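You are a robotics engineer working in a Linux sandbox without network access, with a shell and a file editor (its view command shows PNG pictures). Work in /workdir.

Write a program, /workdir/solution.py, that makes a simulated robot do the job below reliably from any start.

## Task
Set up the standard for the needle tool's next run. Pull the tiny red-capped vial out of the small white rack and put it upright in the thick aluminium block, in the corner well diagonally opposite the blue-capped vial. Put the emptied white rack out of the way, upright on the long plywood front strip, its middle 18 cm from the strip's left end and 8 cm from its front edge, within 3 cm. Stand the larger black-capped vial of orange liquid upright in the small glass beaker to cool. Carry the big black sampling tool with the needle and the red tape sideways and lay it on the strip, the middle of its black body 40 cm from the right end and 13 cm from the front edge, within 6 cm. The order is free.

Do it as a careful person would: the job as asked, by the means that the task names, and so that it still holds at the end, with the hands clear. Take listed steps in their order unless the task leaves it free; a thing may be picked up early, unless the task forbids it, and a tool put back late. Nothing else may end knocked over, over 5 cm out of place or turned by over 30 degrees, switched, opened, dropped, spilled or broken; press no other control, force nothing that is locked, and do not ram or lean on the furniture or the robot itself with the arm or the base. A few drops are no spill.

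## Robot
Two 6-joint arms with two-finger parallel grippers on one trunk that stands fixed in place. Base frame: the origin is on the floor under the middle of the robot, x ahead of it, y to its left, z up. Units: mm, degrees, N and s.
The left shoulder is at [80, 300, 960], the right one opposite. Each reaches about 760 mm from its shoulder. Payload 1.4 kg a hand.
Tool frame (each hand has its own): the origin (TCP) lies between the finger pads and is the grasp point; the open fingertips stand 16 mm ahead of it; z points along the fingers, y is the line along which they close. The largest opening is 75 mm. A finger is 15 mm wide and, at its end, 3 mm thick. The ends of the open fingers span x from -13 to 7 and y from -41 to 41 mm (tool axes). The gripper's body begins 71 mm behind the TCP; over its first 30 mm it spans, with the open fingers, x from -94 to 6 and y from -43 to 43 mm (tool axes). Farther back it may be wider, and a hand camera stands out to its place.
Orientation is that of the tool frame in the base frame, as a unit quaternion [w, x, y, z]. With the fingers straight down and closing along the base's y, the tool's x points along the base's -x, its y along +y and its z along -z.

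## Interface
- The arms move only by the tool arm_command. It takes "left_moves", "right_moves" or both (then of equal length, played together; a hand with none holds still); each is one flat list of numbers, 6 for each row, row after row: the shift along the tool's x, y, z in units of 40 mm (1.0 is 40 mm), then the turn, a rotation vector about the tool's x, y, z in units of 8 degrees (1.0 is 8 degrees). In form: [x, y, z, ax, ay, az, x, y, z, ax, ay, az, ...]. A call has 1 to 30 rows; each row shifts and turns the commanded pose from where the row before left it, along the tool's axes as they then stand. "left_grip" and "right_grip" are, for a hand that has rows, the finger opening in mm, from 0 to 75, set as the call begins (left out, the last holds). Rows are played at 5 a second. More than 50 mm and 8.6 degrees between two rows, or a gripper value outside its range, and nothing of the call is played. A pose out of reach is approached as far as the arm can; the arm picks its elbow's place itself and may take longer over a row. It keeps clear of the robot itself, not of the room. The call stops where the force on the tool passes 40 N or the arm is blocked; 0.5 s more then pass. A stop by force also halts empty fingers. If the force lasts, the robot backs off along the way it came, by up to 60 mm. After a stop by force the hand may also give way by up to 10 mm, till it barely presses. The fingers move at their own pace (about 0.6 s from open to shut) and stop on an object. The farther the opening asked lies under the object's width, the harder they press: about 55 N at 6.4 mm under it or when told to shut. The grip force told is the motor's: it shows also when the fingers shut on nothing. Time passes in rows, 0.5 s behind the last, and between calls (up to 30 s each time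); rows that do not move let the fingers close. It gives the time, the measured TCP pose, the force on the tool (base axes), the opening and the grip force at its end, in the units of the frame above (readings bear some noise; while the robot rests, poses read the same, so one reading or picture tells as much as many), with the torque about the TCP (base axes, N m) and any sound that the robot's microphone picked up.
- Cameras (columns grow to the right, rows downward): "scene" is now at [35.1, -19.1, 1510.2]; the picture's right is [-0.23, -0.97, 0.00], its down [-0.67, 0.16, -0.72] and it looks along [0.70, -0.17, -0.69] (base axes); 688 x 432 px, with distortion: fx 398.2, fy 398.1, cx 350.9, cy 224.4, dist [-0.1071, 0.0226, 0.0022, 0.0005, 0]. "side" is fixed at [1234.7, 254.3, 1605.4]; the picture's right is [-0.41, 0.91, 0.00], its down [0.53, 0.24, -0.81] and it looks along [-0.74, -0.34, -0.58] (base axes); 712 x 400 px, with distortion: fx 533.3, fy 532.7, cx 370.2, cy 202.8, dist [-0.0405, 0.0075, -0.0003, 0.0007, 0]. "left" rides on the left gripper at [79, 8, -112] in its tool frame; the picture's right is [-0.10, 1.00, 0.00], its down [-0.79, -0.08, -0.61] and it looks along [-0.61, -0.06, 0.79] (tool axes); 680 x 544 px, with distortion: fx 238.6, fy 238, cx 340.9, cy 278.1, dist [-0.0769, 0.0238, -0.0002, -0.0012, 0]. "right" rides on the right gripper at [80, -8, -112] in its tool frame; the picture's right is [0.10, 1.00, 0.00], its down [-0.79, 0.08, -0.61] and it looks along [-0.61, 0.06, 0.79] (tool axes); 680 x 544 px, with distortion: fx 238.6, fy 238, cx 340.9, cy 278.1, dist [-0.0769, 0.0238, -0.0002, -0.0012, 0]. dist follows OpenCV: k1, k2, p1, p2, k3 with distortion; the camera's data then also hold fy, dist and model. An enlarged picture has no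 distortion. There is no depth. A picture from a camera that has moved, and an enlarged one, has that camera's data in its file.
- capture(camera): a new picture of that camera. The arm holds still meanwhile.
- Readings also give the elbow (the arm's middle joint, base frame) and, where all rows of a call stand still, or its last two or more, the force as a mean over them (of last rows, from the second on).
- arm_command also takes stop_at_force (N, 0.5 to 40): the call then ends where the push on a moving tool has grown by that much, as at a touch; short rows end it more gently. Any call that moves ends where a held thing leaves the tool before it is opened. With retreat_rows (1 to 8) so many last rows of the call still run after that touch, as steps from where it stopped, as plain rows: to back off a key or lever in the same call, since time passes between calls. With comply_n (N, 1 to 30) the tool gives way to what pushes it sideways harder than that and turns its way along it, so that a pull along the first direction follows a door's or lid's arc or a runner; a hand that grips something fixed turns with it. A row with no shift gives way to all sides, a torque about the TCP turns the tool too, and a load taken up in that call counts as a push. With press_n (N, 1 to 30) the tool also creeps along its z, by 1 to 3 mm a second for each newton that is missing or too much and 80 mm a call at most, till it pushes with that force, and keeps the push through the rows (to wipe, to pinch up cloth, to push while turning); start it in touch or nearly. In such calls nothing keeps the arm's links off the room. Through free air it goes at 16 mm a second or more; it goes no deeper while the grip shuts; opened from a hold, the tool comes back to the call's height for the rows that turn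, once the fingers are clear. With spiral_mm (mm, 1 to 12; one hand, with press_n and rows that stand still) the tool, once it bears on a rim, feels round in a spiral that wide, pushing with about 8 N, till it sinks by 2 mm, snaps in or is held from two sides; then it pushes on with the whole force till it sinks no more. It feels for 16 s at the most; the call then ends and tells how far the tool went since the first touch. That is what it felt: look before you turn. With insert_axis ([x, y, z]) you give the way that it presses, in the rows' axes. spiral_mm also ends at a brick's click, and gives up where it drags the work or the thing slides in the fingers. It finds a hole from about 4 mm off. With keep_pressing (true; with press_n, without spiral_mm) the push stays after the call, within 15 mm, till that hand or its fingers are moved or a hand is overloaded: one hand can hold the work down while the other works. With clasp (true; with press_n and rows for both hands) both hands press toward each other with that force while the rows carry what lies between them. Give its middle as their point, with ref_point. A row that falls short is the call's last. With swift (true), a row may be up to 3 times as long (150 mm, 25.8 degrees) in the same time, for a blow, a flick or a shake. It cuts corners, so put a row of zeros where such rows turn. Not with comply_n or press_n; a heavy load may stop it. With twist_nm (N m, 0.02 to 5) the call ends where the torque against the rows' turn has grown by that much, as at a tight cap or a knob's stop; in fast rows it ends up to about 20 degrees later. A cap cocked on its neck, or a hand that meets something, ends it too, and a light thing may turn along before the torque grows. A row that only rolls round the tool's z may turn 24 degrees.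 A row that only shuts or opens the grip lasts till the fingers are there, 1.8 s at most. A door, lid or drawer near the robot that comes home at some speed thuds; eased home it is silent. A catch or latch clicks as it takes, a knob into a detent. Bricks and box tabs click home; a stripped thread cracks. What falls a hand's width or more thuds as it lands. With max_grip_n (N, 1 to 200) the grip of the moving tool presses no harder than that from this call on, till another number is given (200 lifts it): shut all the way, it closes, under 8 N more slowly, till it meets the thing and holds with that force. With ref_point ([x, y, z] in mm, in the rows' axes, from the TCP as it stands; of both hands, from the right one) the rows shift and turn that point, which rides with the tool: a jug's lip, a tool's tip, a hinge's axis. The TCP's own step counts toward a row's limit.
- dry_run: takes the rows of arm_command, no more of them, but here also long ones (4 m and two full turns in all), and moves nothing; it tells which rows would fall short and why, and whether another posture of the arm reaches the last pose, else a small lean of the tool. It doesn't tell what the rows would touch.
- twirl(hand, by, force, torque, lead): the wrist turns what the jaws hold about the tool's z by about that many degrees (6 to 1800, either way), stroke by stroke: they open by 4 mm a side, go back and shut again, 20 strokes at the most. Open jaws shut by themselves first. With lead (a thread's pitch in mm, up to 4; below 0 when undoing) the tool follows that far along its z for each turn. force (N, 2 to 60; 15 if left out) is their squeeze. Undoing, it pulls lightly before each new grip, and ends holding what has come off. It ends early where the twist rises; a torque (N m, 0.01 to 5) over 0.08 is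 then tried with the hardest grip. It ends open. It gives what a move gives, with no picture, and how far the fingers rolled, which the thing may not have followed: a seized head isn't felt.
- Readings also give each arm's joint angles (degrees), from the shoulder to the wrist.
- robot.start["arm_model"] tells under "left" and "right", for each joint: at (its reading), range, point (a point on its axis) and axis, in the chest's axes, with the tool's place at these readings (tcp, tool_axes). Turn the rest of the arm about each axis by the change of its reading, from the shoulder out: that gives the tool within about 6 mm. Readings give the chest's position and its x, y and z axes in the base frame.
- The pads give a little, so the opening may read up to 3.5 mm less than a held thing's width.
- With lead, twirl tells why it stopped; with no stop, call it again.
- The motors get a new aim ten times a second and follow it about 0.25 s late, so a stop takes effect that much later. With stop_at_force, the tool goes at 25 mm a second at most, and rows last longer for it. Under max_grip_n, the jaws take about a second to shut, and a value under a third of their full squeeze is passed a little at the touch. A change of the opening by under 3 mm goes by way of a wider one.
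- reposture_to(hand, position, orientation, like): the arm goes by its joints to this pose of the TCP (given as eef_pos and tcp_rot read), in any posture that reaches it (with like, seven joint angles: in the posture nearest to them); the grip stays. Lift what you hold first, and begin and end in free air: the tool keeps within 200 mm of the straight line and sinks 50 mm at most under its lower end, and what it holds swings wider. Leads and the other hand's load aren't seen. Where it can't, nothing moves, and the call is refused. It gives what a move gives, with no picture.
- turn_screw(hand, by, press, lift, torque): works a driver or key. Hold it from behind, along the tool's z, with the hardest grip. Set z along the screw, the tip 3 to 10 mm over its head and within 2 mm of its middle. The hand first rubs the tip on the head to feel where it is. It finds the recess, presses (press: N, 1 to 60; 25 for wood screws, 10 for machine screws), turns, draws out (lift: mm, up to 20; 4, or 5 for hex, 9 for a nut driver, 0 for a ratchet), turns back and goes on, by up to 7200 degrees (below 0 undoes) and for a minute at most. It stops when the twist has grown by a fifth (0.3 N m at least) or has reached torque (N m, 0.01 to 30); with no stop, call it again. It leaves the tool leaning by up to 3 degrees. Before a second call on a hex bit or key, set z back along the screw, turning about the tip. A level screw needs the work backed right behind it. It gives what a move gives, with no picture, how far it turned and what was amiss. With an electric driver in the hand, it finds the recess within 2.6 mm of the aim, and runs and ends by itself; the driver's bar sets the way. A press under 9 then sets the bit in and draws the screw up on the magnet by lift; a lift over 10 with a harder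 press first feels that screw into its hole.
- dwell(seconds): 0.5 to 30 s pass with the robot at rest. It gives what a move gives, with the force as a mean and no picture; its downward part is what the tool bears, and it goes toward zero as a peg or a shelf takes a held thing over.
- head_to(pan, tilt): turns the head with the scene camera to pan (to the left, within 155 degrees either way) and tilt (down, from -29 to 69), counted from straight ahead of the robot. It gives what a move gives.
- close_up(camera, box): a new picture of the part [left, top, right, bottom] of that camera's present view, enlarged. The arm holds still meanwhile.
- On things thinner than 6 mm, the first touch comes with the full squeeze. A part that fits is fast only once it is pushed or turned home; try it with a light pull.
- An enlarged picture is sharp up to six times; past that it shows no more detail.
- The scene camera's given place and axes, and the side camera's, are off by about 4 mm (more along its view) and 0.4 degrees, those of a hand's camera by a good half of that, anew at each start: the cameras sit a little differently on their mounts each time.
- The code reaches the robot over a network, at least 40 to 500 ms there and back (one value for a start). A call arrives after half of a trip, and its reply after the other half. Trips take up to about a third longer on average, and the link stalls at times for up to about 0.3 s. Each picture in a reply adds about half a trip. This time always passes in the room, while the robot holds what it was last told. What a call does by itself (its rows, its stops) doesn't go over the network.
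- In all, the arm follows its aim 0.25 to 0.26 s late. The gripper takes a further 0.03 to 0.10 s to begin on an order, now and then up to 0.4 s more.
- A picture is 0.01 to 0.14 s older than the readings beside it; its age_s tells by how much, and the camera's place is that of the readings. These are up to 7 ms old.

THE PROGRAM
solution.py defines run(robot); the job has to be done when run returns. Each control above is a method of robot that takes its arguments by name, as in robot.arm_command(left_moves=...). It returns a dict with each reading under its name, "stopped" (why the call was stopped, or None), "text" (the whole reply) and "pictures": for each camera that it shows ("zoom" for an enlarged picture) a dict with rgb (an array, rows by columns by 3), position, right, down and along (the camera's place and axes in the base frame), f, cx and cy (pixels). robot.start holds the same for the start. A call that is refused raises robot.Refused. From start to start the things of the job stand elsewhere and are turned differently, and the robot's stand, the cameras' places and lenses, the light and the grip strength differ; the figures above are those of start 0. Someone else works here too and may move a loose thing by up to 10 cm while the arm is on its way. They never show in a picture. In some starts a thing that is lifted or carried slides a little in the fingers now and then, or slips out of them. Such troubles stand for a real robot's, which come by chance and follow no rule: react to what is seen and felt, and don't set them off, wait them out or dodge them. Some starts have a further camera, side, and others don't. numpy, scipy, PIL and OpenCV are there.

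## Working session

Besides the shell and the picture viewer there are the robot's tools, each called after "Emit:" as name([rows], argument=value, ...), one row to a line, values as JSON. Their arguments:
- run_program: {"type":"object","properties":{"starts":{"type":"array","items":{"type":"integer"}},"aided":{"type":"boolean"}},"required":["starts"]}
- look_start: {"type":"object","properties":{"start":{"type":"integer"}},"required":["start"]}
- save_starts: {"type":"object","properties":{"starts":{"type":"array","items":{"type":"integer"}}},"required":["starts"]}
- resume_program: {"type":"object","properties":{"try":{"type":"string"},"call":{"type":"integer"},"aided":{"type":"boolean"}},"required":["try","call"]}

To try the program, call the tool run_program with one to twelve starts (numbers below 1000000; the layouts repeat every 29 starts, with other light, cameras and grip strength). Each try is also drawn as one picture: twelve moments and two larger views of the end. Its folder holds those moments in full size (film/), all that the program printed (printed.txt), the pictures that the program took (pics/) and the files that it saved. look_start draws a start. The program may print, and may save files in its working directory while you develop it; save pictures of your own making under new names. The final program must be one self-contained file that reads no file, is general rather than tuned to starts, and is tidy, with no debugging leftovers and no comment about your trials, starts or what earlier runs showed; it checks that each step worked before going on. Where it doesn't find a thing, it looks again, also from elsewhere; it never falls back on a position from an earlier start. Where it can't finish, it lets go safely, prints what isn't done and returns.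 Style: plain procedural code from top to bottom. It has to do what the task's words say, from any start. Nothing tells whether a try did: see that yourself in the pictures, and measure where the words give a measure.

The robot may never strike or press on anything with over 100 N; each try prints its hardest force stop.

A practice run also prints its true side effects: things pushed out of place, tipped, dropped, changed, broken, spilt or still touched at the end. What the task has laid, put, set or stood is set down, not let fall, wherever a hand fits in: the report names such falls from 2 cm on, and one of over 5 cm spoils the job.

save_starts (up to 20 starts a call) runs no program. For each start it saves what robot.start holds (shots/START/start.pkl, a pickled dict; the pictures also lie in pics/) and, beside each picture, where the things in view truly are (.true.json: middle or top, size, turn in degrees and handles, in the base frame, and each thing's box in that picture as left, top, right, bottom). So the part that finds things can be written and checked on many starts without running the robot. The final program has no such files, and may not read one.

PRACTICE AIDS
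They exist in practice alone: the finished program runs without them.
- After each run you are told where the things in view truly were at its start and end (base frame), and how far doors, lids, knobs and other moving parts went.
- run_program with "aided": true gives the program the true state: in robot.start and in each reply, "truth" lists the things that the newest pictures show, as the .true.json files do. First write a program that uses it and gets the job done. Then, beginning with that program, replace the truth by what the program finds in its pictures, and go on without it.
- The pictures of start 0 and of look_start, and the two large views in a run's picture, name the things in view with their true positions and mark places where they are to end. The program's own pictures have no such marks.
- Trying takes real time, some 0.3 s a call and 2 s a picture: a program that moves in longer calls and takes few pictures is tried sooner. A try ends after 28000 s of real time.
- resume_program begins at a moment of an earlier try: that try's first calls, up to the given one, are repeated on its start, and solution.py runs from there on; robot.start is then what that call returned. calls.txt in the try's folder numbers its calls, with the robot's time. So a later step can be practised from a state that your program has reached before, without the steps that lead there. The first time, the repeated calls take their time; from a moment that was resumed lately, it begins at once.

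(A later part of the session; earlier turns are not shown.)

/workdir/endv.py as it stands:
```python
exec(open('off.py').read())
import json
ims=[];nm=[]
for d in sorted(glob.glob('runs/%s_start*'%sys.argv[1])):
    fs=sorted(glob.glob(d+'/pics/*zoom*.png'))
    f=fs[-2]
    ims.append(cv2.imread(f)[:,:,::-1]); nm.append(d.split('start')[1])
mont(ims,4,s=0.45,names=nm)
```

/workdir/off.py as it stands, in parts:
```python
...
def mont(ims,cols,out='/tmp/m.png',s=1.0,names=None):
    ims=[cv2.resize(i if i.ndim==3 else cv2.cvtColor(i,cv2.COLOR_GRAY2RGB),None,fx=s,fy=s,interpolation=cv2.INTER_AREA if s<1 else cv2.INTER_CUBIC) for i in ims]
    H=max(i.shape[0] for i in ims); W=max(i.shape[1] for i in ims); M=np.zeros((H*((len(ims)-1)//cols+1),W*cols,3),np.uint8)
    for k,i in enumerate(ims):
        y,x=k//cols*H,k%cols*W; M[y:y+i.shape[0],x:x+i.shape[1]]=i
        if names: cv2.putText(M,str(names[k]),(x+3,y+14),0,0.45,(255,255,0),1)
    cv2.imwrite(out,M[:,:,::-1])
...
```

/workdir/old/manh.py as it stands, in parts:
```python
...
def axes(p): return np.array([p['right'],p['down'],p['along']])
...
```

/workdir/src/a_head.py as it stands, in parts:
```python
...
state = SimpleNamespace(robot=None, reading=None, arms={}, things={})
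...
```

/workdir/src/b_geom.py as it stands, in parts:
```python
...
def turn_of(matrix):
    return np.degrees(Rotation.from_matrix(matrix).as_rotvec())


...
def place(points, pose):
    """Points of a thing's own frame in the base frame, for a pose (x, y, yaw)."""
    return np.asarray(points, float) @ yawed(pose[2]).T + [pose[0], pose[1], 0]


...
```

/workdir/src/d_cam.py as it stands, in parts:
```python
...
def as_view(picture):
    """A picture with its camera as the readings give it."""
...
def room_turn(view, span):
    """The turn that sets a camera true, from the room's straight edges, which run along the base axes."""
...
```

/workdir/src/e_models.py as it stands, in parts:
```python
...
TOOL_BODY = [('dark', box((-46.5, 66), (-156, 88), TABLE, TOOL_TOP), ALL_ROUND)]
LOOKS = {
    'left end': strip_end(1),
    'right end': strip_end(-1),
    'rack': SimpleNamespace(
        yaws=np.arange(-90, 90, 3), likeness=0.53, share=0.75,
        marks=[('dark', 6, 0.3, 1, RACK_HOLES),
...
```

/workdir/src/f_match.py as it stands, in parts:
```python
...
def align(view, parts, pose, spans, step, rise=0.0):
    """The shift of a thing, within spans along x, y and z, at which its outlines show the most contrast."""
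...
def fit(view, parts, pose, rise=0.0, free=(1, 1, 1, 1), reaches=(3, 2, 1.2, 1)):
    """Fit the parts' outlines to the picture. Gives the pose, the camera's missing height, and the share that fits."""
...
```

View /tmp/m.png

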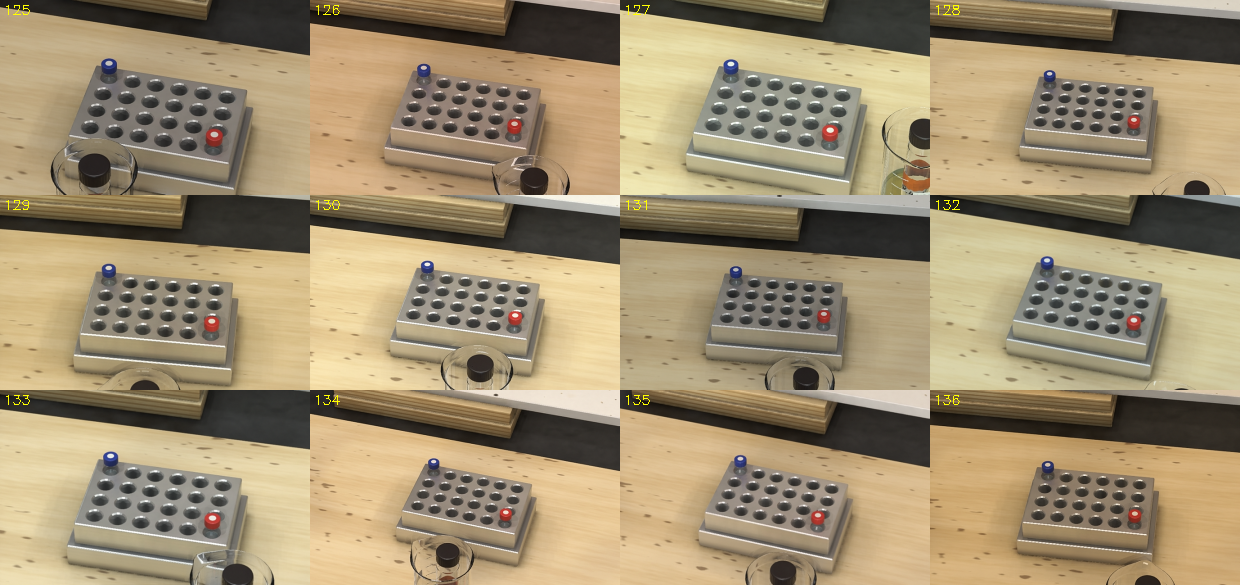

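Emit:
run_program(starts=[137,138,139,140,141,142,143,144,145,146,147,148])

```text
start 137: the program ran to its end; ended at 354 s after 164 calls; force stops 0; side effects: none; picture: runs/045_start137/film.png
truly, at the start (base frame, mm): red-capped standard vial middle [475.0, 342.0, 926.0], turned -90.0 degrees; front right well of the vial block top [573.0, 95.0, 926.0], turned -90.0 degrees; reaction vial middle [480.0, 220.0, 942.0], turned -90.0 degrees; small beaker middle [509.0, 98.0, 944.0], turned 72.0 degrees; white vial rack middle [511.0, 324.0, 915.0], turned -90.0 degrees; plywood front strip top [571.0, -85.0, 907.0], turned -90.0 degrees; needle sampling tool middle [553.0, -209.0, 948.0], turned 170.0 degrees; solvent vial cap middle [506.0, -265.0, 961.0], turned 170.0 degrees; solvent vial middle [507.0, -258.0, 961.0], turned 170.0 degrees; solvent vial cap middle [558.0, -274.0, 961.0], turned 170.0 degrees; solvent vial middle [559.0, -268.0, 961.0], turned 170.0 degrees; syringe plunger middle [596.0, -269.0, 931.0], slid to 0.0 (shut 0.0, open 30.0); vial cap middle [475.0, 342.0, 942.0], turned -90.0 degrees; lab wipe cloth middle [603.0, 748.0, 872.0]; reaction vial cap middle [480.0, 220.0, 975.0], turned -90.0 degrees
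truly, at the end (base frame, mm): red-capped standard vial middle [573.0, 95.0, 942.0], turned -124.0 degrees; front right well of the vial block top [573.0, 95.0, 926.0], turned -90.0 degrees; reaction vial middle [511.0, 97.0, 946.0], turned -103.0 degrees; small beaker middle [509.0, 98.0, 944.0], turned 73.0 degrees; white vial rack middle [521.0, 373.0, 915.0], turned -90.0 degrees; plywood front strip top [571.0, -85.0, 907.0], turned -90.0 degrees; needle sampling tool middle [587.0, -305.0, 948.0], turned 180.0 degrees; solvent vial cap middle [549.0, -367.0, 961.0], turned 180.0 degrees; solvent vial middle [549.0, -361.0, 961.0], turned 180.0 degrees; solvent vial cap middle [601.0, -368.0, 961.0], turned 180.0 degrees; solvent vial middle [601.0, -362.0, 961.0], turned 180.0 degrees
truly, parts that move: syringe plunger slides from 0 (shut) to 30 (open) mm: 0 at the start, 0 to 0 on the way, 0 at the end; hotplate power switch turns from -12 (shut) to 12 (open) degrees: 12 at the start, 12 to 12 on the way, 12 at the end; stir knob turns from 0 (shut) to 270 (open) degrees: 0 at the start, 0 to 0 on the way, 0 at the end
All is done.

start 138: the program ran to its end; ended at 471 s after 185 calls; force stops 0; side effects: none; picture: runs/045_start138/film.png
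truly, at the start (base frame, mm): red-capped standard vial middle [650.0, 479.0, 926.0], turned -90.0 degrees; front right well of the vial block top [623.0, 145.0, 926.0], turned -90.0 degrees; reaction vial middle [530.0, 270.0, 942.0], turned -90.0 degrees; small beaker middle [519.0, 153.0, 944.0], turned 15.0 degrees; white vial rack middle [686.0, 461.0, 915.0], turned -90.0 degrees; plywood front strip top [621.0, -35.0, 907.0], turned -90.0 degrees; needle sampling tool middle [658.0, -157.0, 948.0], turned 10.0 degrees; syringe plunger middle [597.0, -116.0, 931.0], slid to 0.0 (shut 0.0, open 30.0); solvent vial middle [632.0, -104.0, 961.0], turned 10.0 degrees; solvent vial cap middle [631.0, -98.0, 961.0], turned 10.0 degrees; solvent vial middle [684.0, -95.0, 961.0], turned 10.0 degrees; solvent vial cap middle [683.0, -88.0, 961.0], turned 10.0 degrees; vial cap middle [650.0, 479.0, 942.0], turned -90.0 degrees; reaction vial cap middle [530.0, 270.0, 975.0], turned -90.0 degrees; lab wipe cloth middle [653.0, 798.0, 872.0]
truly, at the end (base frame, mm): front right well of the vial block top [623.0, 145.0, 926.0], turned -90.0 degrees; reaction vial middle [520.0, 153.0, 946.0], turned -104.0 degrees; small beaker middle [519.0, 153.0, 944.0], turned 15.0 degrees; white vial rack middle [569.0, 423.0, 915.0], turned -90.0 degrees; plywood front strip top [621.0, -35.0, 907.0], turned -90.0 degrees; needle sampling tool middle [590.0, -306.0, 948.0], turned 0.0 degrees
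truly, parts that move: syringe plunger slides from 0 (shut) to 30 (open) mm: 0 at the start, 0 to 0 on the way, 0 at the end; chromatograph power switch turns from -12 (shut) to 12 (open) degrees: 12 at the start, 12 to 12 on the way, 12 at the end; heat knob turns from 0 (shut) to 270 (open) degrees: 0 at the start, 0 to 0 on the way, 0 at the end; purge key slides from 0 (shut) to 2 (open) mm: -0 at the start, -0 to -0 on the way, -0 at the end; hotplate power switch turns from -12 (shut) to 12 (open) degrees: 12 at the start, 12 to 12 on the way, 12 at the end
All is done.

start 139: the program ran to its end; ended at 347 s after 170 calls; force stops 0; side effects: none; picture: runs/045_start139/film.png
truly, at the start (base frame, mm): red-capped standard vial middle [686.0, 367.0, 926.0], turned -90.0 degrees; front right well of the vial block top [623.0, 95.0, 926.0], turned -90.0 degrees; reaction vial middle [530.0, 220.0, 942.0], turned -90.0 degrees; small beaker middle [545.0, 148.0, 944.0], turned -98.0 degrees; white vial rack middle [722.0, 349.0, 915.0], turned -90.0 degrees; plywood front strip top [621.0, -85.0, 907.0], turned -90.0 degrees; needle sampling tool middle [610.0, -154.0, 948.0], turned 177.0 degrees; solvent vial cap middle [570.0, -215.0, 961.0], turned 177.0 degrees; solvent vial middle [570.0, -209.0, 961.0], turned 177.0 degrees; solvent vial cap middle [623.0, -218.0, 961.0], turned 177.0 degrees; solvent vial middle [623.0, -211.0, 961.0], turned 177.0 degrees; lab wipe cloth middle [653.0, 748.0, 872.0]
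truly, at the end (base frame, mm): front right well of the vial block top [623.0, 95.0, 926.0], turned -90.0 degrees; reaction vial middle [547.0, 147.0, 946.0], turned -78.0 degrees; small beaker middle [545.0, 148.0, 944.0], turned -98.0 degrees; white vial rack middle [570.0, 368.0, 915.0], turned -90.0 degrees; plywood front strip top [621.0, -85.0, 907.0], turned -90.0 degrees; needle sampling tool middle [639.0, -297.0, 948.0], turned -180.0 degrees; solvent vial cap middle [602.0, -360.0, 961.0], turned -180.0 degrees
truly, parts that move: hotplate power switch turns from -12 (shut) to 12 (open) degrees: 12 at the start, 12 to 12 on the way, 12 at the end; heat knob turns from 0 (shut) to 270 (open) degrees: 0 at the start, 0 to 0 on the way, 0 at the end; chromatograph power switch turns from -12 (shut) to 12 (open) degrees: 12 at the start, 12 to 12 on the way, 12 at the end; stir knob turns from 0 (shut) to 270 (open) degrees: 0 at the start, 0 to 0 on the way, 0 at the end
All is done.

start 140: the program ran to its end; ended at 311 s after 153 calls; force stops 0; side effects: none; picture: runs/045_start140/film.png
truly, at the start (base frame, mm): red-capped standard vial middle [578.0, 305.0, 926.0], turned -90.0 degrees; front right well of the vial block top [573.0, 95.0, 926.0], turned -90.0 degrees; reaction vial middle [480.0, 220.0, 942.0], turned -90.0 degrees; small beaker middle [503.0, 133.0, 944.0], turned 46.0 degrees; white vial rack middle [614.0, 287.0, 915.0], turned -90.0 degrees; plywood front strip top [571.0, -85.0, 907.0], turned -90.0 degrees; needle sampling tool middle [567.0, -152.0, 948.0], turned -176.0 degrees; reaction vial cap middle [480.0, 220.0, 975.0], turned -90.0 degrees; solvent vial cap middle [534.0, -217.0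, 961.0], turned -176.0 degrees; solvent vial middle [534.0, -211.0, 961.0], turned -176.0 degrees; vial cap middle [578.0, 305.0, 942.0], turned -90.0 degrees; solvent vial cap middle [587.0, -214.0, 961.0], turned -176.0 degrees; solvent vial middle [587.0, -207.0, 961.0], turned -176.0 degrees; aluminum vial block middle [600.0, 140.0, 927.0], turned -90.0 degrees; syringe plunger middle [622.0, -200.0, 931.0], slid to 0.0 (shut 0.0, open 30.0); vial cap middle [627.0, 185.0, 958.0], turned -90.0 degrees
truly, at the end (base frame, mm): red-capped standard vial middle [573.0, 95.0, 942.0], turned -116.0 degrees; front right well of the vial block top [573.0, 95.0, 926.0], turned -90.0 degrees; reaction vial middle [506.0, 130.0, 946.0], turned -100.0 degrees; small beaker middle [503.0, 132.0, 944.0], turned 44.0 degrees; white vial rack middle [518.0, 373.0, 915.0], turned -89.0 degrees; plywood front strip top [571.0, -85.0, 907.0], turned -90.0 degrees; needle sampling tool middle [588.0, -305.0, 948.0], turned 179.0 degrees; solvent vial cap middle [551.0, -368.0, 961.0], turned 179.0 degrees; solvent vial middle [551.0, -361.0, 961.0], turned 179.0 degrees; solvent vial cap middle [604.0, -368.0, 961.0], turned 179.0 degrees
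truly, parts that move: syringe plunger slides from 0 (shut) to 30 (open) mm: 0 at the start, 0 to 0 on the way, 0 at the end; hotplate power switch turns from -12 (shut) to 12 (open) degrees: 12 at the start, 12 to 12 on the way, 12 at the end; heat knob turns from 0 (shut) to 270 (open) degrees: 0 at the start, 0 to 0 on the way, 0 at the end; stir knob turns from 0 (shut) to 270 (open) degrees: 0 at the start, 0 to 0 on the way, 0 at the end
All is done.

start 141: the program ran to its end; ended at 368 s after 180 calls; force stops 0; side effects: none; picture: runs/045_start141/film.png
truly, at the start (base frame, mm): red-capped standard vial middle [641.0, 414.0, 926.0], turned -90.0 degrees; front right well of the vial block top [623.0, 145.0, 926.0], turned -90.0 degrees; reaction vial middle [530.0, 270.0, 942.0], turned -90.0 degrees; small beaker middle [518.0, 184.0, 944.0], turned 82.0 degrees; white vial rack middle [677.0, 396.0, 915.0], turned -90.0 degrees; plywood front strip top [621.0, -35.0, 907.0], turned -90.0 degrees; needle sampling tool middle [638.0, -171.0, 948.0], turned 161.0 degrees; solvent vial cap middle [583.0, -219.0, 961.0], turned 161.0 degrees; solvent vial middle [585.0, -213.0, 961.0], turned 161.0 degrees; solvent vial cap middle [633.0, -236.0, 961.0], turned 161.0 degrees; solvent vial middle [635.0, -230.0, 961.0], turned 161.0 degrees; vial cap middle [641.0, 414.0, 942.0], turned -90.0 degrees; reaction vial cap middle [530.0, 270.0, 975.0], turned -90.0 degrees; lab wipe cloth middle [653.0, 798.0, 872.0]
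truly, at the end (base frame, mm): front right well of the vial block top [623.0, 145.0, 926.0], turned -90.0 degrees; reaction vial middle [525.0, 181.0, 946.0], turned -101.0 degrees; small beaker middle [518.0, 184.0, 944.0], turned 82.0 degrees; white vial rack middle [572.0, 418.0, 915.0], turned -90.0 degrees; plywood front strip top [621.0, -35.0, 907.0], turned -90.0 degrees; needle sampling tool middle [638.0, -246.0, 948.0], turned 179.0 degrees
truly, parts that move: hotplate power switch turns from -12 (shut) to 12 (open) degrees: 12 at the start, 12 to 12 on the way, 12 at the end; heat knob turns from 0 (shut) to 270 (open) degrees: 0 at the start, 0 to 0 on the way, 0 at the end; stir knob turns from 0 (shut) to 270 (open) degrees: 0 at the start, 0 to 0 on the way, 0 at the end; chromatograph power switch turns from -12 (shut) to 12 (open) degrees: 12 at the start, 12 to 12 on the way, 12 at the end
Trouble with laying the sampling tool aside: the tool is not where it was.
All is done.

start 142: the program ran to its end; ended at 334 s after 158 calls; force stops 0; side effects: none; picture: runs/045_start142/film.png
truly, at the start (base frame, mm): red-capped standard vial middle [639.0, 310.0, 926.0], turned -90.0 degrees; front right well of the vial block top [623.0, 95.0, 926.0], turned -90.0 degrees; reaction vial middle [530.0, 220.0, 942.0], turned -90.0 degrees; small beaker middle [537.0, 71.0, 944.0], turned 174.0 degrees; white vial rack middle [675.0, 292.0, 915.0], turned -90.0 degrees; plywood front strip top [621.0, -85.0, 907.0], turned -90.0 degrees; needle sampling tool middle [629.0, -223.0, 948.0], turned -160.0 degrees; reaction vial cap middle [530.0, 220.0, 975.0], turned -90.0 degrees; solvent vial middle [614.0, -289.0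, 961.0], turned -160.0 degrees; solvent vial cap middle [616.0, -295.0, 961.0], turned -160.0 degrees; vial cap middle [639.0, 310.0, 942.0], turned -90.0 degrees; solvent vial middle [664.0, -271.0, 961.0], turned -160.0 degrees; solvent vial cap middle [666.0, -277.0, 961.0], turned -160.0 degrees; aluminum vial block middle [650.0, 140.0, 927.0], turned -90.0 degrees; syringe plunger middle [696.0, -253.0, 931.0], slid to 0.0 (shut 0.0, open 30.0); sample vial middle [677.0, 185.0, 942.0], turned -90.0 degrees
truly, at the end (base frame, mm): red-capped standard vial middle [623.0, 95.0, 942.0], turned -149.0 degrees; front right well of the vial block top [623.0, 95.0, 926.0], turned -90.0 degrees; reaction vial middle [536.0, 67.0, 946.0], turned -104.0 degrees; small beaker middle [536.0, 70.0, 944.0], turned 176.0 degrees; white vial rack middle [572.0, 370.0, 915.0], turned -90.0 degrees; plywood front strip top [621.0, -85.0, 907.0], turned -90.0 degrees; needle sampling tool middle [640.0, -294.0, 948.0], turned -179.0 degrees; solvent vial cap middle [605.0, -358.0, 961.0], turned -179.0 degrees
truly, parts that move: syringe plunger slides from 0 (shut) to 30 (open) mm: 0 at the start, 0 to 0 on the way, 0 at the end; hotplate power switch turns from -12 (shut) to 12 (open) degrees: 12 at the start, 12 to 12 on the way, 12 at the end; heat knob turns from 0 (shut) to 270 (open) degrees: 0 at the start, 0 to 0 on the way, 0 at the end; stir knob turns from 0 (shut) to 270 (open) degrees: 0 at the start, 0 to 0 on the way, 0 at the end
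All is done.

start 143: the program ran to its end; ended at 426 s after 200 calls; force stops 0; side effects: none; picture: runs/045_start143/film.png
truly, at the start (base frame, mm): red-capped standard vial middle [583.0, 309.0, 926.0], turned -90.0 degrees; front right well of the vial block top [573.0, 95.0, 926.0], turned -90.0 degrees; reaction vial middle [480.0, 220.0, 942.0], turned -90.0 degrees; small beaker middle [497.0, 92.0, 944.0], turned -179.0 degrees; white vial rack middle [619.0, 291.0, 915.0], turned -90.0 degrees; plywood front strip top [571.0, -85.0, 907.0], turned -90.0 degrees; needle sampling tool middle [557.0, -155.0, 948.0], turned 178.0 degrees; reaction vial cap middle [480.0, 220.0, 975.0], turned -90.0 degrees; solvent vial cap middle [518.0, -217.0, 961.0], turned 178.0 degrees; solvent vial middle [519.0, -211.0, 961.0], turned 178.0 degrees; solvent vial cap middle [571.0, -218.0, 961.0], turned 178.0 degrees; vial cap middle [583.0, 309.0, 942.0], turned -90.0 degrees; solvent vial middle [572.0, -212.0, 961.0], turned 178.0 degrees; syringe plunger middle [608.0, -208.0, 931.0], slid to 0.0 (shut 0.0, open 30.0); aluminum vial block middle [600.0, 140.0, 927.0], turned -90.0 degrees; sample vial middle [627.0, 185.0, 942.0], turned -90.0 degrees
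truly, at the end (base frame, mm): red-capped standard vial middle [574.0, 95.0, 942.0], turned -125.0 degrees; front right well of the vial block top [573.0, 95.0, 926.0], turned -90.0 degrees; reaction vial middle [493.0, 92.0, 946.0], turned -104.0 degrees; small beaker middle [496.0, 92.0, 944.0], turned -179.0 degrees; white vial rack middle [523.0, 372.0, 915.0], turned -90.0 degrees; plywood front strip top [571.0, -85.0, 907.0], turned -90.0 degrees; needle sampling tool middle [588.0, -298.0, 948.0], turned -180.0 degrees; solvent vial cap middle [551.0, -361.0, 961.0], turned 180.0 degrees; solvent vial middle [551.0, -354.0, 961.0], turned 180.0 degrees; solvent vial cap middle [604.0, -361.0, 961.0], turned 180.0 degrees
truly, parts that move: syringe plunger slides from 0 (shut) to 30 (open) mm: 0 at the start, 0 to 0 on the way, 0 at the end; hotplate power switch turns from -12 (shut) to 12 (open) degrees: 12 at the start, 12 to 12 on the way, 12 at the end; heat knob turns from 0 (shut) to 270 (open) degrees: 0 at the start, 0 to 0 on the way, 0 at the end; stir knob turns from 0 (shut) to 270 (open) degrees: 0 at the start, 0 to 0 on the way, 0 at the end
Trouble with moving the red-capped vial to the block: the block is not where it was.
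All is done.

start 144: the program ran to its end; ended at 308 s after 154 calls; force stops 0; side effects: none; picture: runs/045_start144/film.png
truly, at the start (base frame, mm): red-capped standard vial middle [467.0, 293.0, 926.0], turned -90.0 degrees; front right well of the vial block top [573.0, 95.0, 926.0], turned -90.0 degrees; reaction vial middle [480.0, 220.0, 942.0], turned -90.0 degrees; small beaker middle [503.0, 149.0, 944.0], turned 157.0 degrees; white vial rack middle [503.0, 275.0, 915.0], turned -90.0 degrees; plywood front strip top [571.0, -85.0, 907.0], turned -90.0 degrees; needle sampling tool middle [567.0, -144.0, 948.0], turned 0.0 degrees; vial cap middle [467.0, 293.0, 942.0], turned -90.0 degrees; reaction vial cap middle [480.0, 220.0, 975.0], turned -90.0 degrees; syringe plunger middle [514.0, -93.0, 931.0], slid to 0.0 (shut 0.0, open 30.0); solvent vial middle [550.0, -87.0, 961.0], turned 0.0 degrees; aluminum vial block middle [600.0, 140.0, 927.0], turned -90.0 degrees; sample vial middle [627.0, 185.0, 942.0], turned -90.0 degrees; vial cap middle [627.0, 185.0, 958.0], turned -90.0 degrees; solvent vial cap middle [550.0, -81.0, 961.0], turned 0.0 degrees; solvent vial middle [603.0, -87.0, 961.0], turned 0.0 degrees
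truly, at the end (base frame, mm): red-capped standard vial middle [574.0, 95.0, 942.0], turned -107.0 degrees; front right well of the vial block top [573.0, 95.0, 926.0], turned -90.0 degrees; reaction vial middle [508.0, 148.0, 946.0], turned -84.0 degrees; small beaker middle [503.0, 149.0, 944.0], turned 157.0 degrees; white vial rack middle [522.0, 366.0, 915.0], turned -90.0 degrees; plywood front strip top [571.0, -85.0, 907.0], turned -90.0 degrees; needle sampling tool middle [549.0, -344.0, 948.0], turned 0.0 degrees; syringe plunger middle [497.0, -292.0, 931.0], slid to 0.0 (shut 0.0, open 30.0); solvent vial middle [534.0, -287.0, 961.0], turned 0.0 degrees
truly, parts that move: syringe plunger slides from 0 (shut) to 30 (open) mm: 0 at the start, 0 to 0 on the way, 0 at the end
All is done.

start 145: the program ran to its end; ended at 387 s after 187 calls; force stops 0; side effects: none; picture: runs/045_start145/film.png
truly, at the start (base frame, mm): red-capped standard vial middle [568.0, 242.0, 926.0], turned -90.0 degrees; front right well of the vial block top [623.0, 45.0, 926.0], turned -90.0 degrees; reaction vial middle [530.0, 170.0, 942.0], turned -90.0 degrees; small beaker middle [529.0, 107.0, 944.0], turned -44.0 degrees; white vial rack middle [604.0, 224.0, 915.0], turned -90.0 degrees; plywood front strip top [621.0, -135.0, 907.0], turned -90.0 degrees; needle sampling tool middle [659.0, -202.0, 948.0], turned 8.0 degrees; vial cap middle [568.0, 242.0, 942.0], turned -90.0 degrees; reaction vial cap middle [530.0, 170.0, 975.0], turned -90.0 degrees; syringe plunger middle [600.0, -159.0, 931.0], slid to 0.0 (shut 0.0, open 30.0); solvent vial middle [635.0, -148.0, 961.0], turned 8.0 degrees; solvent vial cap middle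 [634.0, -142.0, 961.0], turned 8.0 degrees; sample vial middle [677.0, 135.0, 942.0], turned -90.0 degrees; aluminum vial block middle [650.0, 90.0, 927.0], turned -90.0 degrees; vial cap middle [677.0, 135.0, 958.0], turned -90.0 degrees; solvent vial middle [687.0, -141.0, 961.0], turned 8.0 degrees
truly, at the end (base frame, mm): front right well of the vial block top [623.0, 45.0, 926.0], turned -90.0 degrees; reaction vial middle [528.0, 106.0, 946.0], turned -49.0 degrees; small beaker middle [529.0, 107.0, 944.0], turned -44.0 degrees; white vial rack middle [570.0, 322.0, 915.0], turned -90.0 degrees; plywood front strip top [621.0, -135.0, 907.0], turned -90.0 degrees; needle sampling tool middle [590.0, -397.0, 948.0], turned 0.0 degrees; syringe plunger middle [538.0, -346.0, 931.0], slid to 0.0 (shut 0.0, open 30.0); solvent vial middle [574.0, -341.0, 961.0], turned 0.0 degrees
truly, parts that move: syringe plunger slides from 0 (shut) to 30 (open) mm: 0 at the start, 0 to 0 on the way, 0 at the end
All is done.

start 146: the program ran to its end; ended at 392 s after 180 calls; force stops 0; side effects: none; picture: runs/045_start146/film.png
truly, at the start (base frame, mm): red-capped standard vial middle [686.0, 388.0, 926.0], turned -90.0 degrees; front right well of the vial block top [623.0, 145.0, 926.0], turned -90.0 degrees; reaction vial middle [530.0, 270.0, 942.0], turned -90.0 degrees; small beaker middle [524.0, 196.0, 944.0], turned 74.0 degrees; white vial rack middle [722.0, 370.0, 915.0], turned -90.0 degrees; plywood front strip top [621.0, -35.0, 907.0], turned -90.0 degrees; needle sampling tool middle [608.0, -132.0, 948.0], turned -13.0 degrees; syringe plunger middle [568.0, -70.0, 931.0], slid to 0.0 (shut 0.0, open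 30.0); solvent vial middle [604.0, -73.0, 961.0], turned -13.0 degrees; solvent vial middle [656.0, -85.0, 961.0], turned -13.0 degrees; solvent vial cap middle [606.0, -67.0, 961.0], turned -13.0 degrees; solvent vial cap middle [658.0, -78.0, 961.0], turned -13.0 degrees; reaction vial cap middle [530.0, 270.0, 975.0], turned -90.0 degrees; lab wipe cloth middle [653.0, 798.0, 872.0]
truly, at the end (base frame, mm): front right well of the vial block top [623.0, 145.0, 926.0], turned -90.0 degrees; reaction vial middle [533.0, 192.0, 946.0], turned -93.0 degrees; small beaker middle [524.0, 196.0, 944.0], turned 74.0 degrees; white vial rack middle [574.0, 418.0, 915.0], turned -90.0 degrees; plywood front strip top [621.0, -35.0, 907.0], turned -90.0 degrees; needle sampling tool middle [595.0, -300.0, 948.0], turned 0.0 degrees
truly, parts that move: syringe plunger slides from 0 (shut) to 30 (open) mm: 0 at the start, 0 to 0 on the way, -0 at the end; heat knob turns from 0 (shut) to 270 (open) degrees: 0 at the start, 0 to 0 on the way, 0 at the end; hotplate power switch turns from -12 (shut) to 12 (open) degrees: 12 at the start, 12 to 12 on the way, 12 at the end; stir knob turns from 0 (shut) to 270 (open) degrees: 0 at the start, 0 to 0 on the way, 0 at the end
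All is done.

start 147: the program ran to its end; ended at 333 s after 160 calls; force stops 0; side effects: none; picture: runs/045_start147/film.png
truly, at the start (base frame, mm): front right well of the vial block top [623.0, 95.0, 926.0], turned -90.0 degrees; reaction vial middle [530.0, 220.0, 942.0], turned -90.0 degrees; small beaker middle [529.0, 138.0, 944.0], turned 87.0 degrees; white vial rack middle [712.0, 288.0, 915.0], turned -90.0 degrees; plywood front strip top [621.0, -85.0, 907.0], turned -90.0 degrees; needle sampling tool middle [622.0, -224.0, 948.0], turned -170.0 degrees; reaction vial cap middle [530.0, 220.0, 975.0], turned -90.0 degrees; solvent vial middle [596.0, -286.0, 961.0], turned -170.0 degrees; solvent vial cap middle [597.0, -293.0, 961.0], turned -170.0 degrees; solvent vial middle [648.0, -277.0, 961.0], turned -170.0 degrees; solvent vial cap middle [649.0, -283.0, 961.0], turned -170.0 degrees; vial cap middle [676.0, 306.0, 942.0], turned -90.0 degrees; syringe plunger middle [683.0, -265.0, 931.0], slid to 0.0 (shut 0.0, open 30.0); aluminum vial block middle [650.0, 140.0, 927.0], turned -90.0 degrees; sample vial middle [677.0, 185.0, 942.0], turned -90.0 degrees; vial cap middle [677.0, 185.0, 958.0], turned -90.0 degrees
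truly, at the end (base frame, mm): front right well of the vial block top [623.0, 95.0, 926.0], turned -90.0 degrees; reaction vial middle [533.0, 136.0, 946.0], turned -99.0 degrees; small beaker middle [529.0, 138.0, 944.0], turned 87.0 degrees; white vial rack middle [572.0, 373.0, 915.0], turned -90.0 degrees; plywood front strip top [621.0, -85.0, 907.0], turned -90.0 degrees; needle sampling tool middle [636.0, -300.0, 948.0], turned 180.0 degrees; solvent vial cap middle [599.0, -362.0, 961.0], turned 179.0 degrees; solvent vial middle [599.0, -356.0, 961.0], turned 179.0 degrees
truly, parts that move: syringe plunger slides from 0 (shut) to 30 (open) mm: 0 at the start, 0 to 0 on the way, -0 at the end; hotplate power switch turns from -12 (shut) to 12 (open) degrees: 12 at the start, 12 to 12 on the way, 12 at the end; heat knob turns from 0 (shut) to 270 (open) degrees: 0 at the start, 0 to 0 on the way, 0 at the end; stir knob turns from 0 (shut) to 270 (open) degrees: 0 at the start, 0 to 0 on the way, 0 at the end
All is done.

start 148: the program ran to its end; ended at 351 s after 183 calls; force stops 0; side effects: none; picture: runs/045_start148/film.png
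truly, at the start (base frame, mm): front right well of the vial block top [623.0, 95.0, 926.0], turned -90.0 degrees; reaction vial middle [530.0, 220.0, 942.0], turned -90.0 degrees; small beaker middle [521.0, 93.0, 944.0], turned -159.0 degrees; white vial rack middle [718.0, 304.0, 915.0], turned -90.0 degrees; plywood front strip top [621.0, -85.0, 907.0], turned -90.0 degrees; needle sampling tool middle [640.0, -211.0, 948.0], turned -2.0 degrees; reaction vial cap middle [530.0, 220.0, 975.0], turned -90.0 degrees; syringe plunger middle [589.0, -158.0, 931.0], slid to 0.0 (shut 0.0, open 30.0); solvent vial middle [626.0, -154.0, 961.0], turned -2.0 degrees; vial cap middle [682.0, 322.0, 942.0], turned -90.0 degrees; aluminum vial block middle [650.0, 140.0, 927.0], turned -90.0 degrees; sample vial middle [677.0, 185.0, 942.0], turned -90.0 degrees; solvent vial cap middle [626.0, -148.0, 961.0], turned -2.0 degrees; vial cap middle [677.0, 185.0, 958.0], turned -90.0 degrees; solvent vial middle [679.0, -156.0, 961.0], turned -2.0 degrees; solvent vial cap middle [679.0, -149.0, 961.0], turned -2.0 degrees
truly, at the end (base frame, mm): front right well of the vial block top [623.0, 95.0, 926.0], turned -90.0 degrees; reaction vial middle [521.0, 90.0, 946.0], turned -103.0 degrees; small beaker middle [521.0, 93.0, 944.0], turned -157.0 degrees; white vial rack middle [568.0, 366.0, 915.0], turned -91.0 degrees; plywood front strip top [621.0, -85.0, 907.0], turned -90.0 degrees; needle sampling tool middle [601.0, -351.0, 948.0], turned 0.0 degrees
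truly, parts that move: syringe plunger slides from 0 (shut) to 30 (open) mm: 0 at the start, 0 to 0 on the way, 0 at the end; heat knob turns from 0 (shut) to 270 (open) degrees: 0 at the start, 0 to 0 on the way, 0 at the end; hotplate power switch turns from -12 (shut) to 12 (open) degrees: 12 at the start, 12 to 12 on the way, 12 at the end; stir knob turns from 0 (shut) to 270 (open) degrees: 0 at the start, 0 to 0 on the way, 0 at the end; chromatograph power switch turns from -12 (shut) to 12 (open) degrees: 12 at the start, 12 to 12 on the way, 12 at the end
All is done.
```

```bash
cd /workdir; cmp solution.py old/final_2.py && echo same; python endv.py 045; python - <<'EOF'
import numpy as np
R=[(137,(571,-85),(521,373),(587,-305),180),(138,(621,-35),(569,423),(590,-306),0),(139,(621,-85),(570,368),(639,-297),180),
(140,(571,-85),(518,373),(588,-305),179),(141,(621,-35),(572,418),(638,-246),179),(142,(621,-85),(572,370),(640,-294),181),
(143,(571,-85),(523,372),(588,-298),180),(144,(571,-85),(522,366),(549,-344),0),(145,(621,-135),(570,322),(590,-397),0),
(146,(621,-35),(574,418),(595,-300),0),(147,(621,-85),(572,373),(636,-300),180),(148,(621,-85),(568,366),(601,-351),0)]
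for s,st,r,t,y in R:
    st=np.array(st); a=np.radians(y); M=np.array([[np.cos(a),-np.sin(a)],[np.sin(a),np.cos(a)]])
    body=np.array(t)+M@np.array([20.2,22.6])
    print(s,'rack off %.0f'%np.linalg.norm(r-(st+[-51,455])),'tool off %.0f'%np.linalg.norm(body-(st+[-1,-245])))
EOF
grep -il -E "fall|fell|thud" runs/045_start*/*.txt; ls runs/045_start143 runs/045_start143/pics | head -100; head -c 600 runs/045_start143/calls.txt
```

```text
same
137 rack off 3 tool off 4
138 rack off 3 tool off 10
139 rack off 2 tool off 10
140 rack off 4 tool off 4
141 rack off 3 tool off 12
142 rack off 2 tool off 13
143 rack off 4 tool off 10
144 rack off 4 tool off 9
145 rack off 2 tool off 11
146 rack off 4 tool off 5
147 rack off 4 tool off 9
148 rack off 4 tool off 2
runs/045_start143:
calls.txt
film
film.png
pics
printed.txt
solution.py

runs/045_start143/pics:
000_left.json
000_left.png
000_right.json
000_right.png
000_scene.json
000_scene.png
000_side.json
000_side.png
008_scene.json
008_scene.png
010_scene.json
010_scene.png
012_scene.json
012_scene.png
014_scene.json
014_scene.png
015_zoom.json
015_zoom.png
018_left.json
018_left.png
019_zoom.json
019_zoom.png
025_right.json
025_right.png
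026_zoom.json
026_zoom.png
031_scene.json
031_scene.png
034_left.json
034_left.png
035_zoom.json
035_zoom.png
037_left.json
037_left.png
038_zoom.json
038_zoom.png
045_left.json
045_left.png
063_scene.json
063_scene.png
065_scene.json
065_scene.png
067_scene.json
067_scene.png
069_scene.json
069_scene.png
070_zoom.json
070_zoom.png
072_scene.json
072_scene.png
073_zoom.json
073_zoom.png
075_scene.json
075_scene.png
076_zoom.json
076_zoom.png
079_left.json
079_left.png
080_zoom.json
080_zoom.png
082_left.json
082_left.png
083_zoom.json
083_zoom.png
090_left.json
090_left.png
091_zoom.json
091_zoom.png
095_left.json
095_left.png
096_zoom.json
096_zoom.png
098_left.json
098_left.png
099_zoom.json
099_zoom.png
102_left.json
102_left.png
103_zoom.json
103_zoom.png
120_scene.json
120_scene.png
122_scene.json
122_scene.png
123_zoom.json
123_zoom.png
125_scene.json
125_scene.png
126_zoom.json
126_zoom.png
128_scene.json
1 2.5 s arm_command
2 6.2 s arm_command
3 8.9 s arm_command
4 12.5 s arm_command
5 14.1 s head_to
6 14.4 s capture
7 16.8 s head_to
8 17.1 s capture
9 19.3 s head_to
10 19.6 s capture
11 22.7 s head_to
12 23.0 s capture
13 23.7 s close_up
14 29.5 s arm_command
15 29.8 s capture
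16 30.2 s close_up
17 33.9 s arm_command
18 36.4 s arm_command
19 42.3 s arm_command
20 42.6 s capture
21 43.0 s close_up
22 47.3 s arm_command
23 49.5 s arm_command
24 51.3 s head_to
25 51.5 s capture
26 60.5 s arm_command
27 60.8 s capture
28 62.0 s close_up
29 64.2 s arm_command
30 64.4 s capture
31 65.2 s close_up
3
```

View /tmp/m.png

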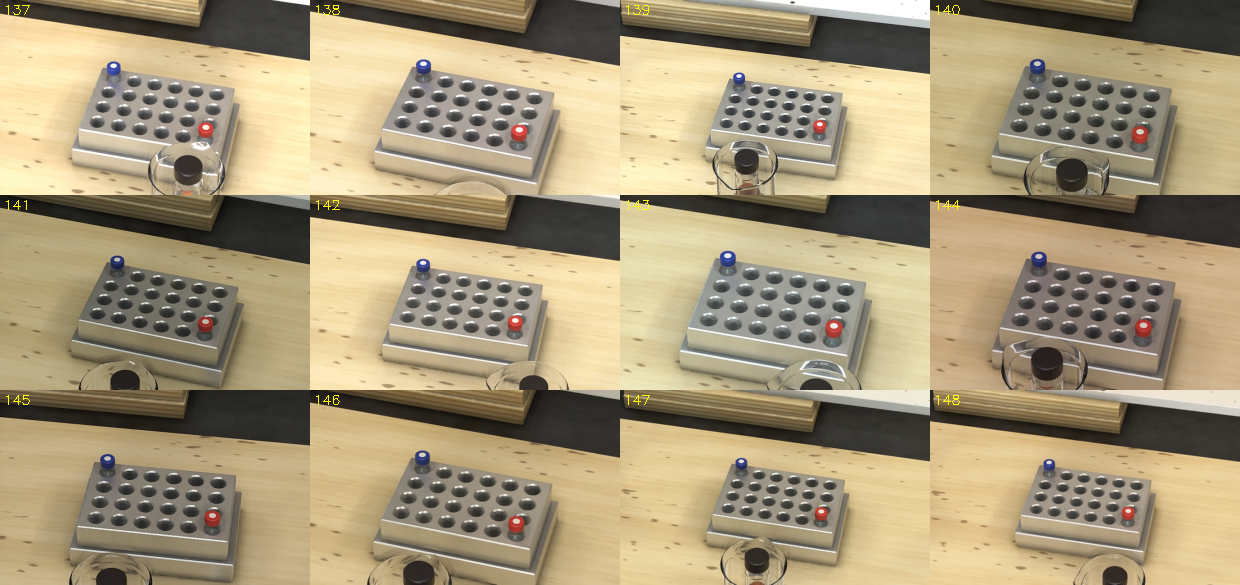

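```bash
cd /workdir; ls runs/045_start141/pics/*.png | xargs -n1 basename | tail -32 | tr '\n' ' '; echo; python - <<'EOF'
exec(open('off.py').read())
ims=[];nm=[]
for d,ks in (('143',['090_left','091_zoom','095_left','096_zoom','098_left','099_zoom']),):
    for k in ks:
        ims.append(cv2.resize(cv2.imread('runs/045_start%s/pics/%s.png'%(d,k))[:,:,::-1],(680,544))); nm.append(d+' '+k)
mont(ims,3,s=0.62,names=nm)
EOF
```

```text
095_left.png 096_zoom.png 123_scene.png 125_scene.png 126_zoom.png 128_scene.png 130_left.png 131_zoom.png 134_left.png 135_zoom.png 153_scene.png 155_scene.png 156_zoom.png 159_right.png 160_zoom.png 163_right.png 164_zoom.png 169_scene.png 170_zoom.png 173_right.png 174_zoom.png 177_right.png 178_zoom.png 196_scene.png 197_zoom.png 199_scene.png 201_scene.png 203_scene.png 204_zoom.png 206_scene.png 208_scene.png 209_zoom.png 
```

View /tmp/m.png

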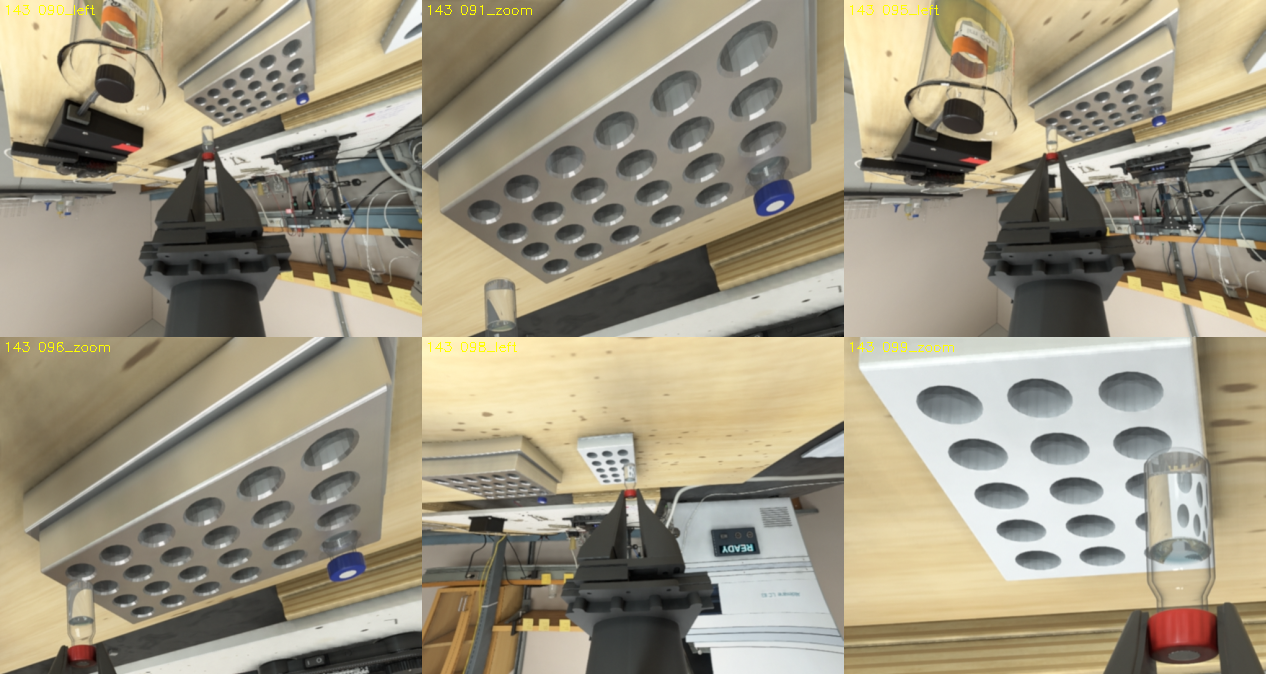

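View /workdir/runs/045_start141/film.png

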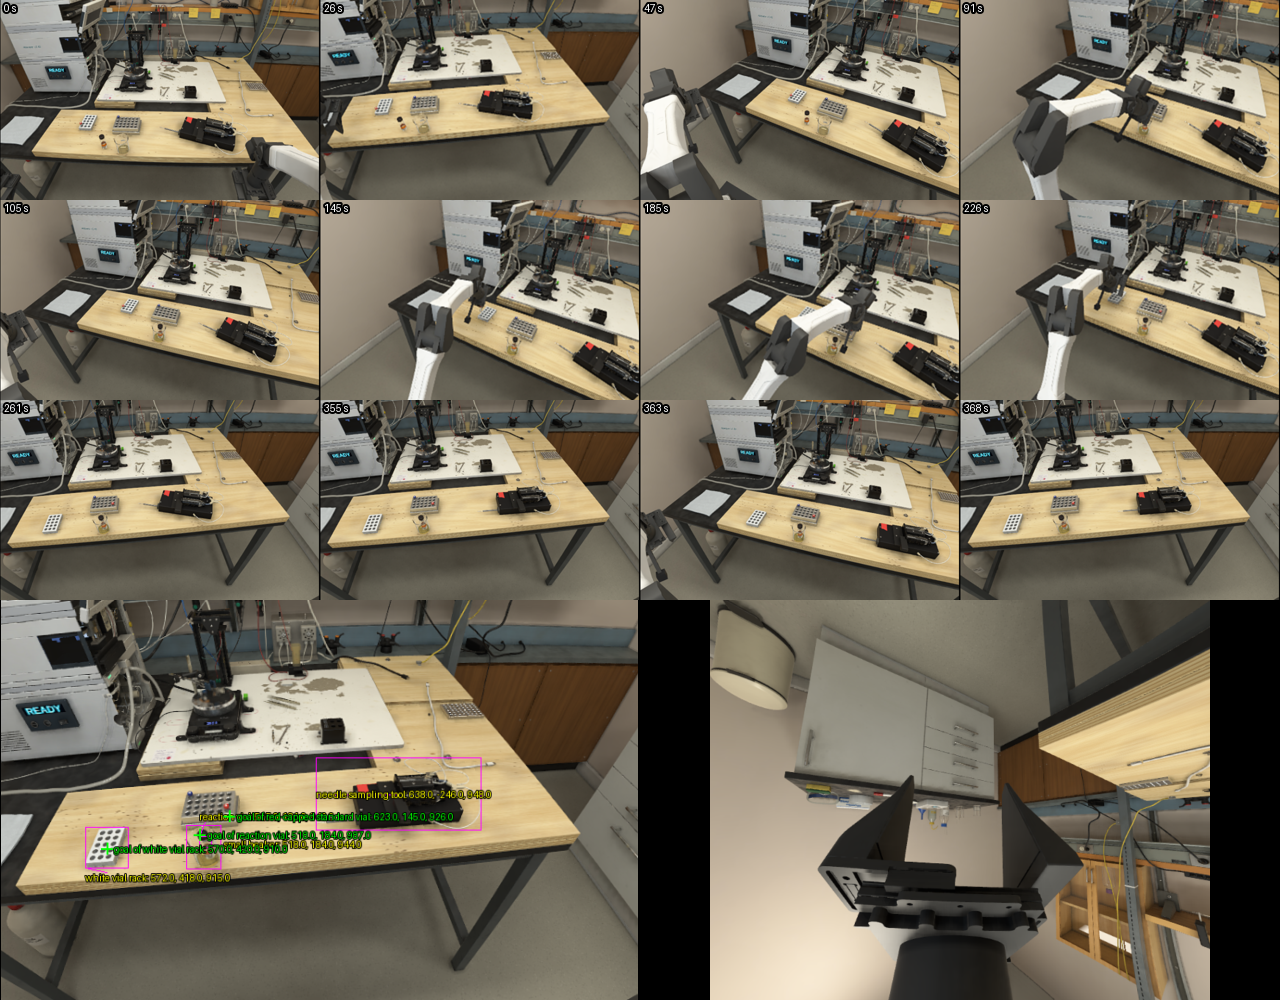

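```bash
cd /workdir; python - <<'EOF'
import re,glob,numpy as np
for name in ('block','tool','rack'):
    v=[]
    for d in glob.glob('runs/043_start*')+glob.glob('runs/039_start*'):
        for m in re.finditer(r'sight %s \[.*?\] yaw \S+ (\S+)'%name,open(d+'/log.txt').read()): v.append(float(m.group(1)))
    print(name,len(v),np.sort(v)[:12],np.median(v))
EOF
python - <<'EOF'
exec(open('/workdir/off.py').read())
import json
def load(d,k,cam):
    j=json.load(open('runs/045_start%s/pics/%s.json'%(d,k))); j['rgb']=cv2.imread('runs/045_start%s/pics/%s.png'%(d,k))[:,:,::-1].copy()
    v=as_view(j); v.camera=cam; return v
def chk(d,a,b,cam,name,pose,spans):
    v,z=load(d,a,cam),load(d,b,cam); state.things={'tool':np.array(pose,float)} if name=='tool' else {}
    T=room_turn(v,9); v.axes=v.axes@T.T; z.axes=z.axes@T.T
    look=LOOKS[name]; pose=np.array(pose,float)
    sh=align(v,look.parts+(TOOL_BODY if name=='tool' else []),pose,spans,2)
    p,r,s=fit(v,look.parts,pose+sh*[1,1,0],-sh[2],(1,1,1,1),(2,1.5))
    p2,r2,s2=fit(z,look.parts,p,r,(1,1,1,1),(2,1.2,1,0.7))
    print(d,a,'turn',turn_of(T),'offset',p2-pose,'rise %.1f share %.2f %.2f'%(r2,s,s2))
chk('143','090_left','091_zoom','left','block',(600,140,0),(36,36,24))
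chk('143','095_left','096_zoom','left','block',(600,140,0),(36,36,24))
tp=np.r_[place([10.2,56.6,0],[638,-171,161])[:2],161]
for a,b in (('159_right','160_zoom'),('163_right','164_zoom'),('173_right','174_zoom'),('177_right','178_zoom')): chk('141',a,b,'right','tool',tp,(36,36,24))
EOF
```

```text
block 48 [0.43 0.49 0.51 0.55 0.56 0.56 0.58 0.58 0.59 0.59 0.6  0.6 ] 0.64
tool 59 [0.21 0.3  0.31 0.32 0.32 0.43 0.44 0.44 0.45 0.47 0.48 0.5 ] 0.69
rack 100 [0.31 0.71 0.75 0.75 0.76 0.8  0.82 0.83 0.84 0.84 0.84 0.84] 0.915
143 090_left turn [-0.7  1.1  3. ] offset [3.6 3.9 0.2] rise -0.9 share 0.58 0.61
143 095_left turn [-0.7  1.7  2.8] offset [3.2 4.1 0.2] rise 0.1 share 0.57 0.64
141 159_right turn [ 0.7 -1.  -1.5] offset [-4.6 -5.8 -0. ] rise -0.5 share 0.77 0.78
141 163_right turn [ 0.6 -0.2 -1.8] offset [-12.9  -3.9   0.9] rise -0.1 share 0.41 0.35
141 173_right turn [ 0.6 -0.8 -1.5] offset [-4.7 -5.8  0.1] rise 0.0 share 0.81 0.83
141 177_right turn [ 1.  -1.  -0.9] offset [-4.2 -3.   0. ] rise -0.8 share 0.45 0.49
```

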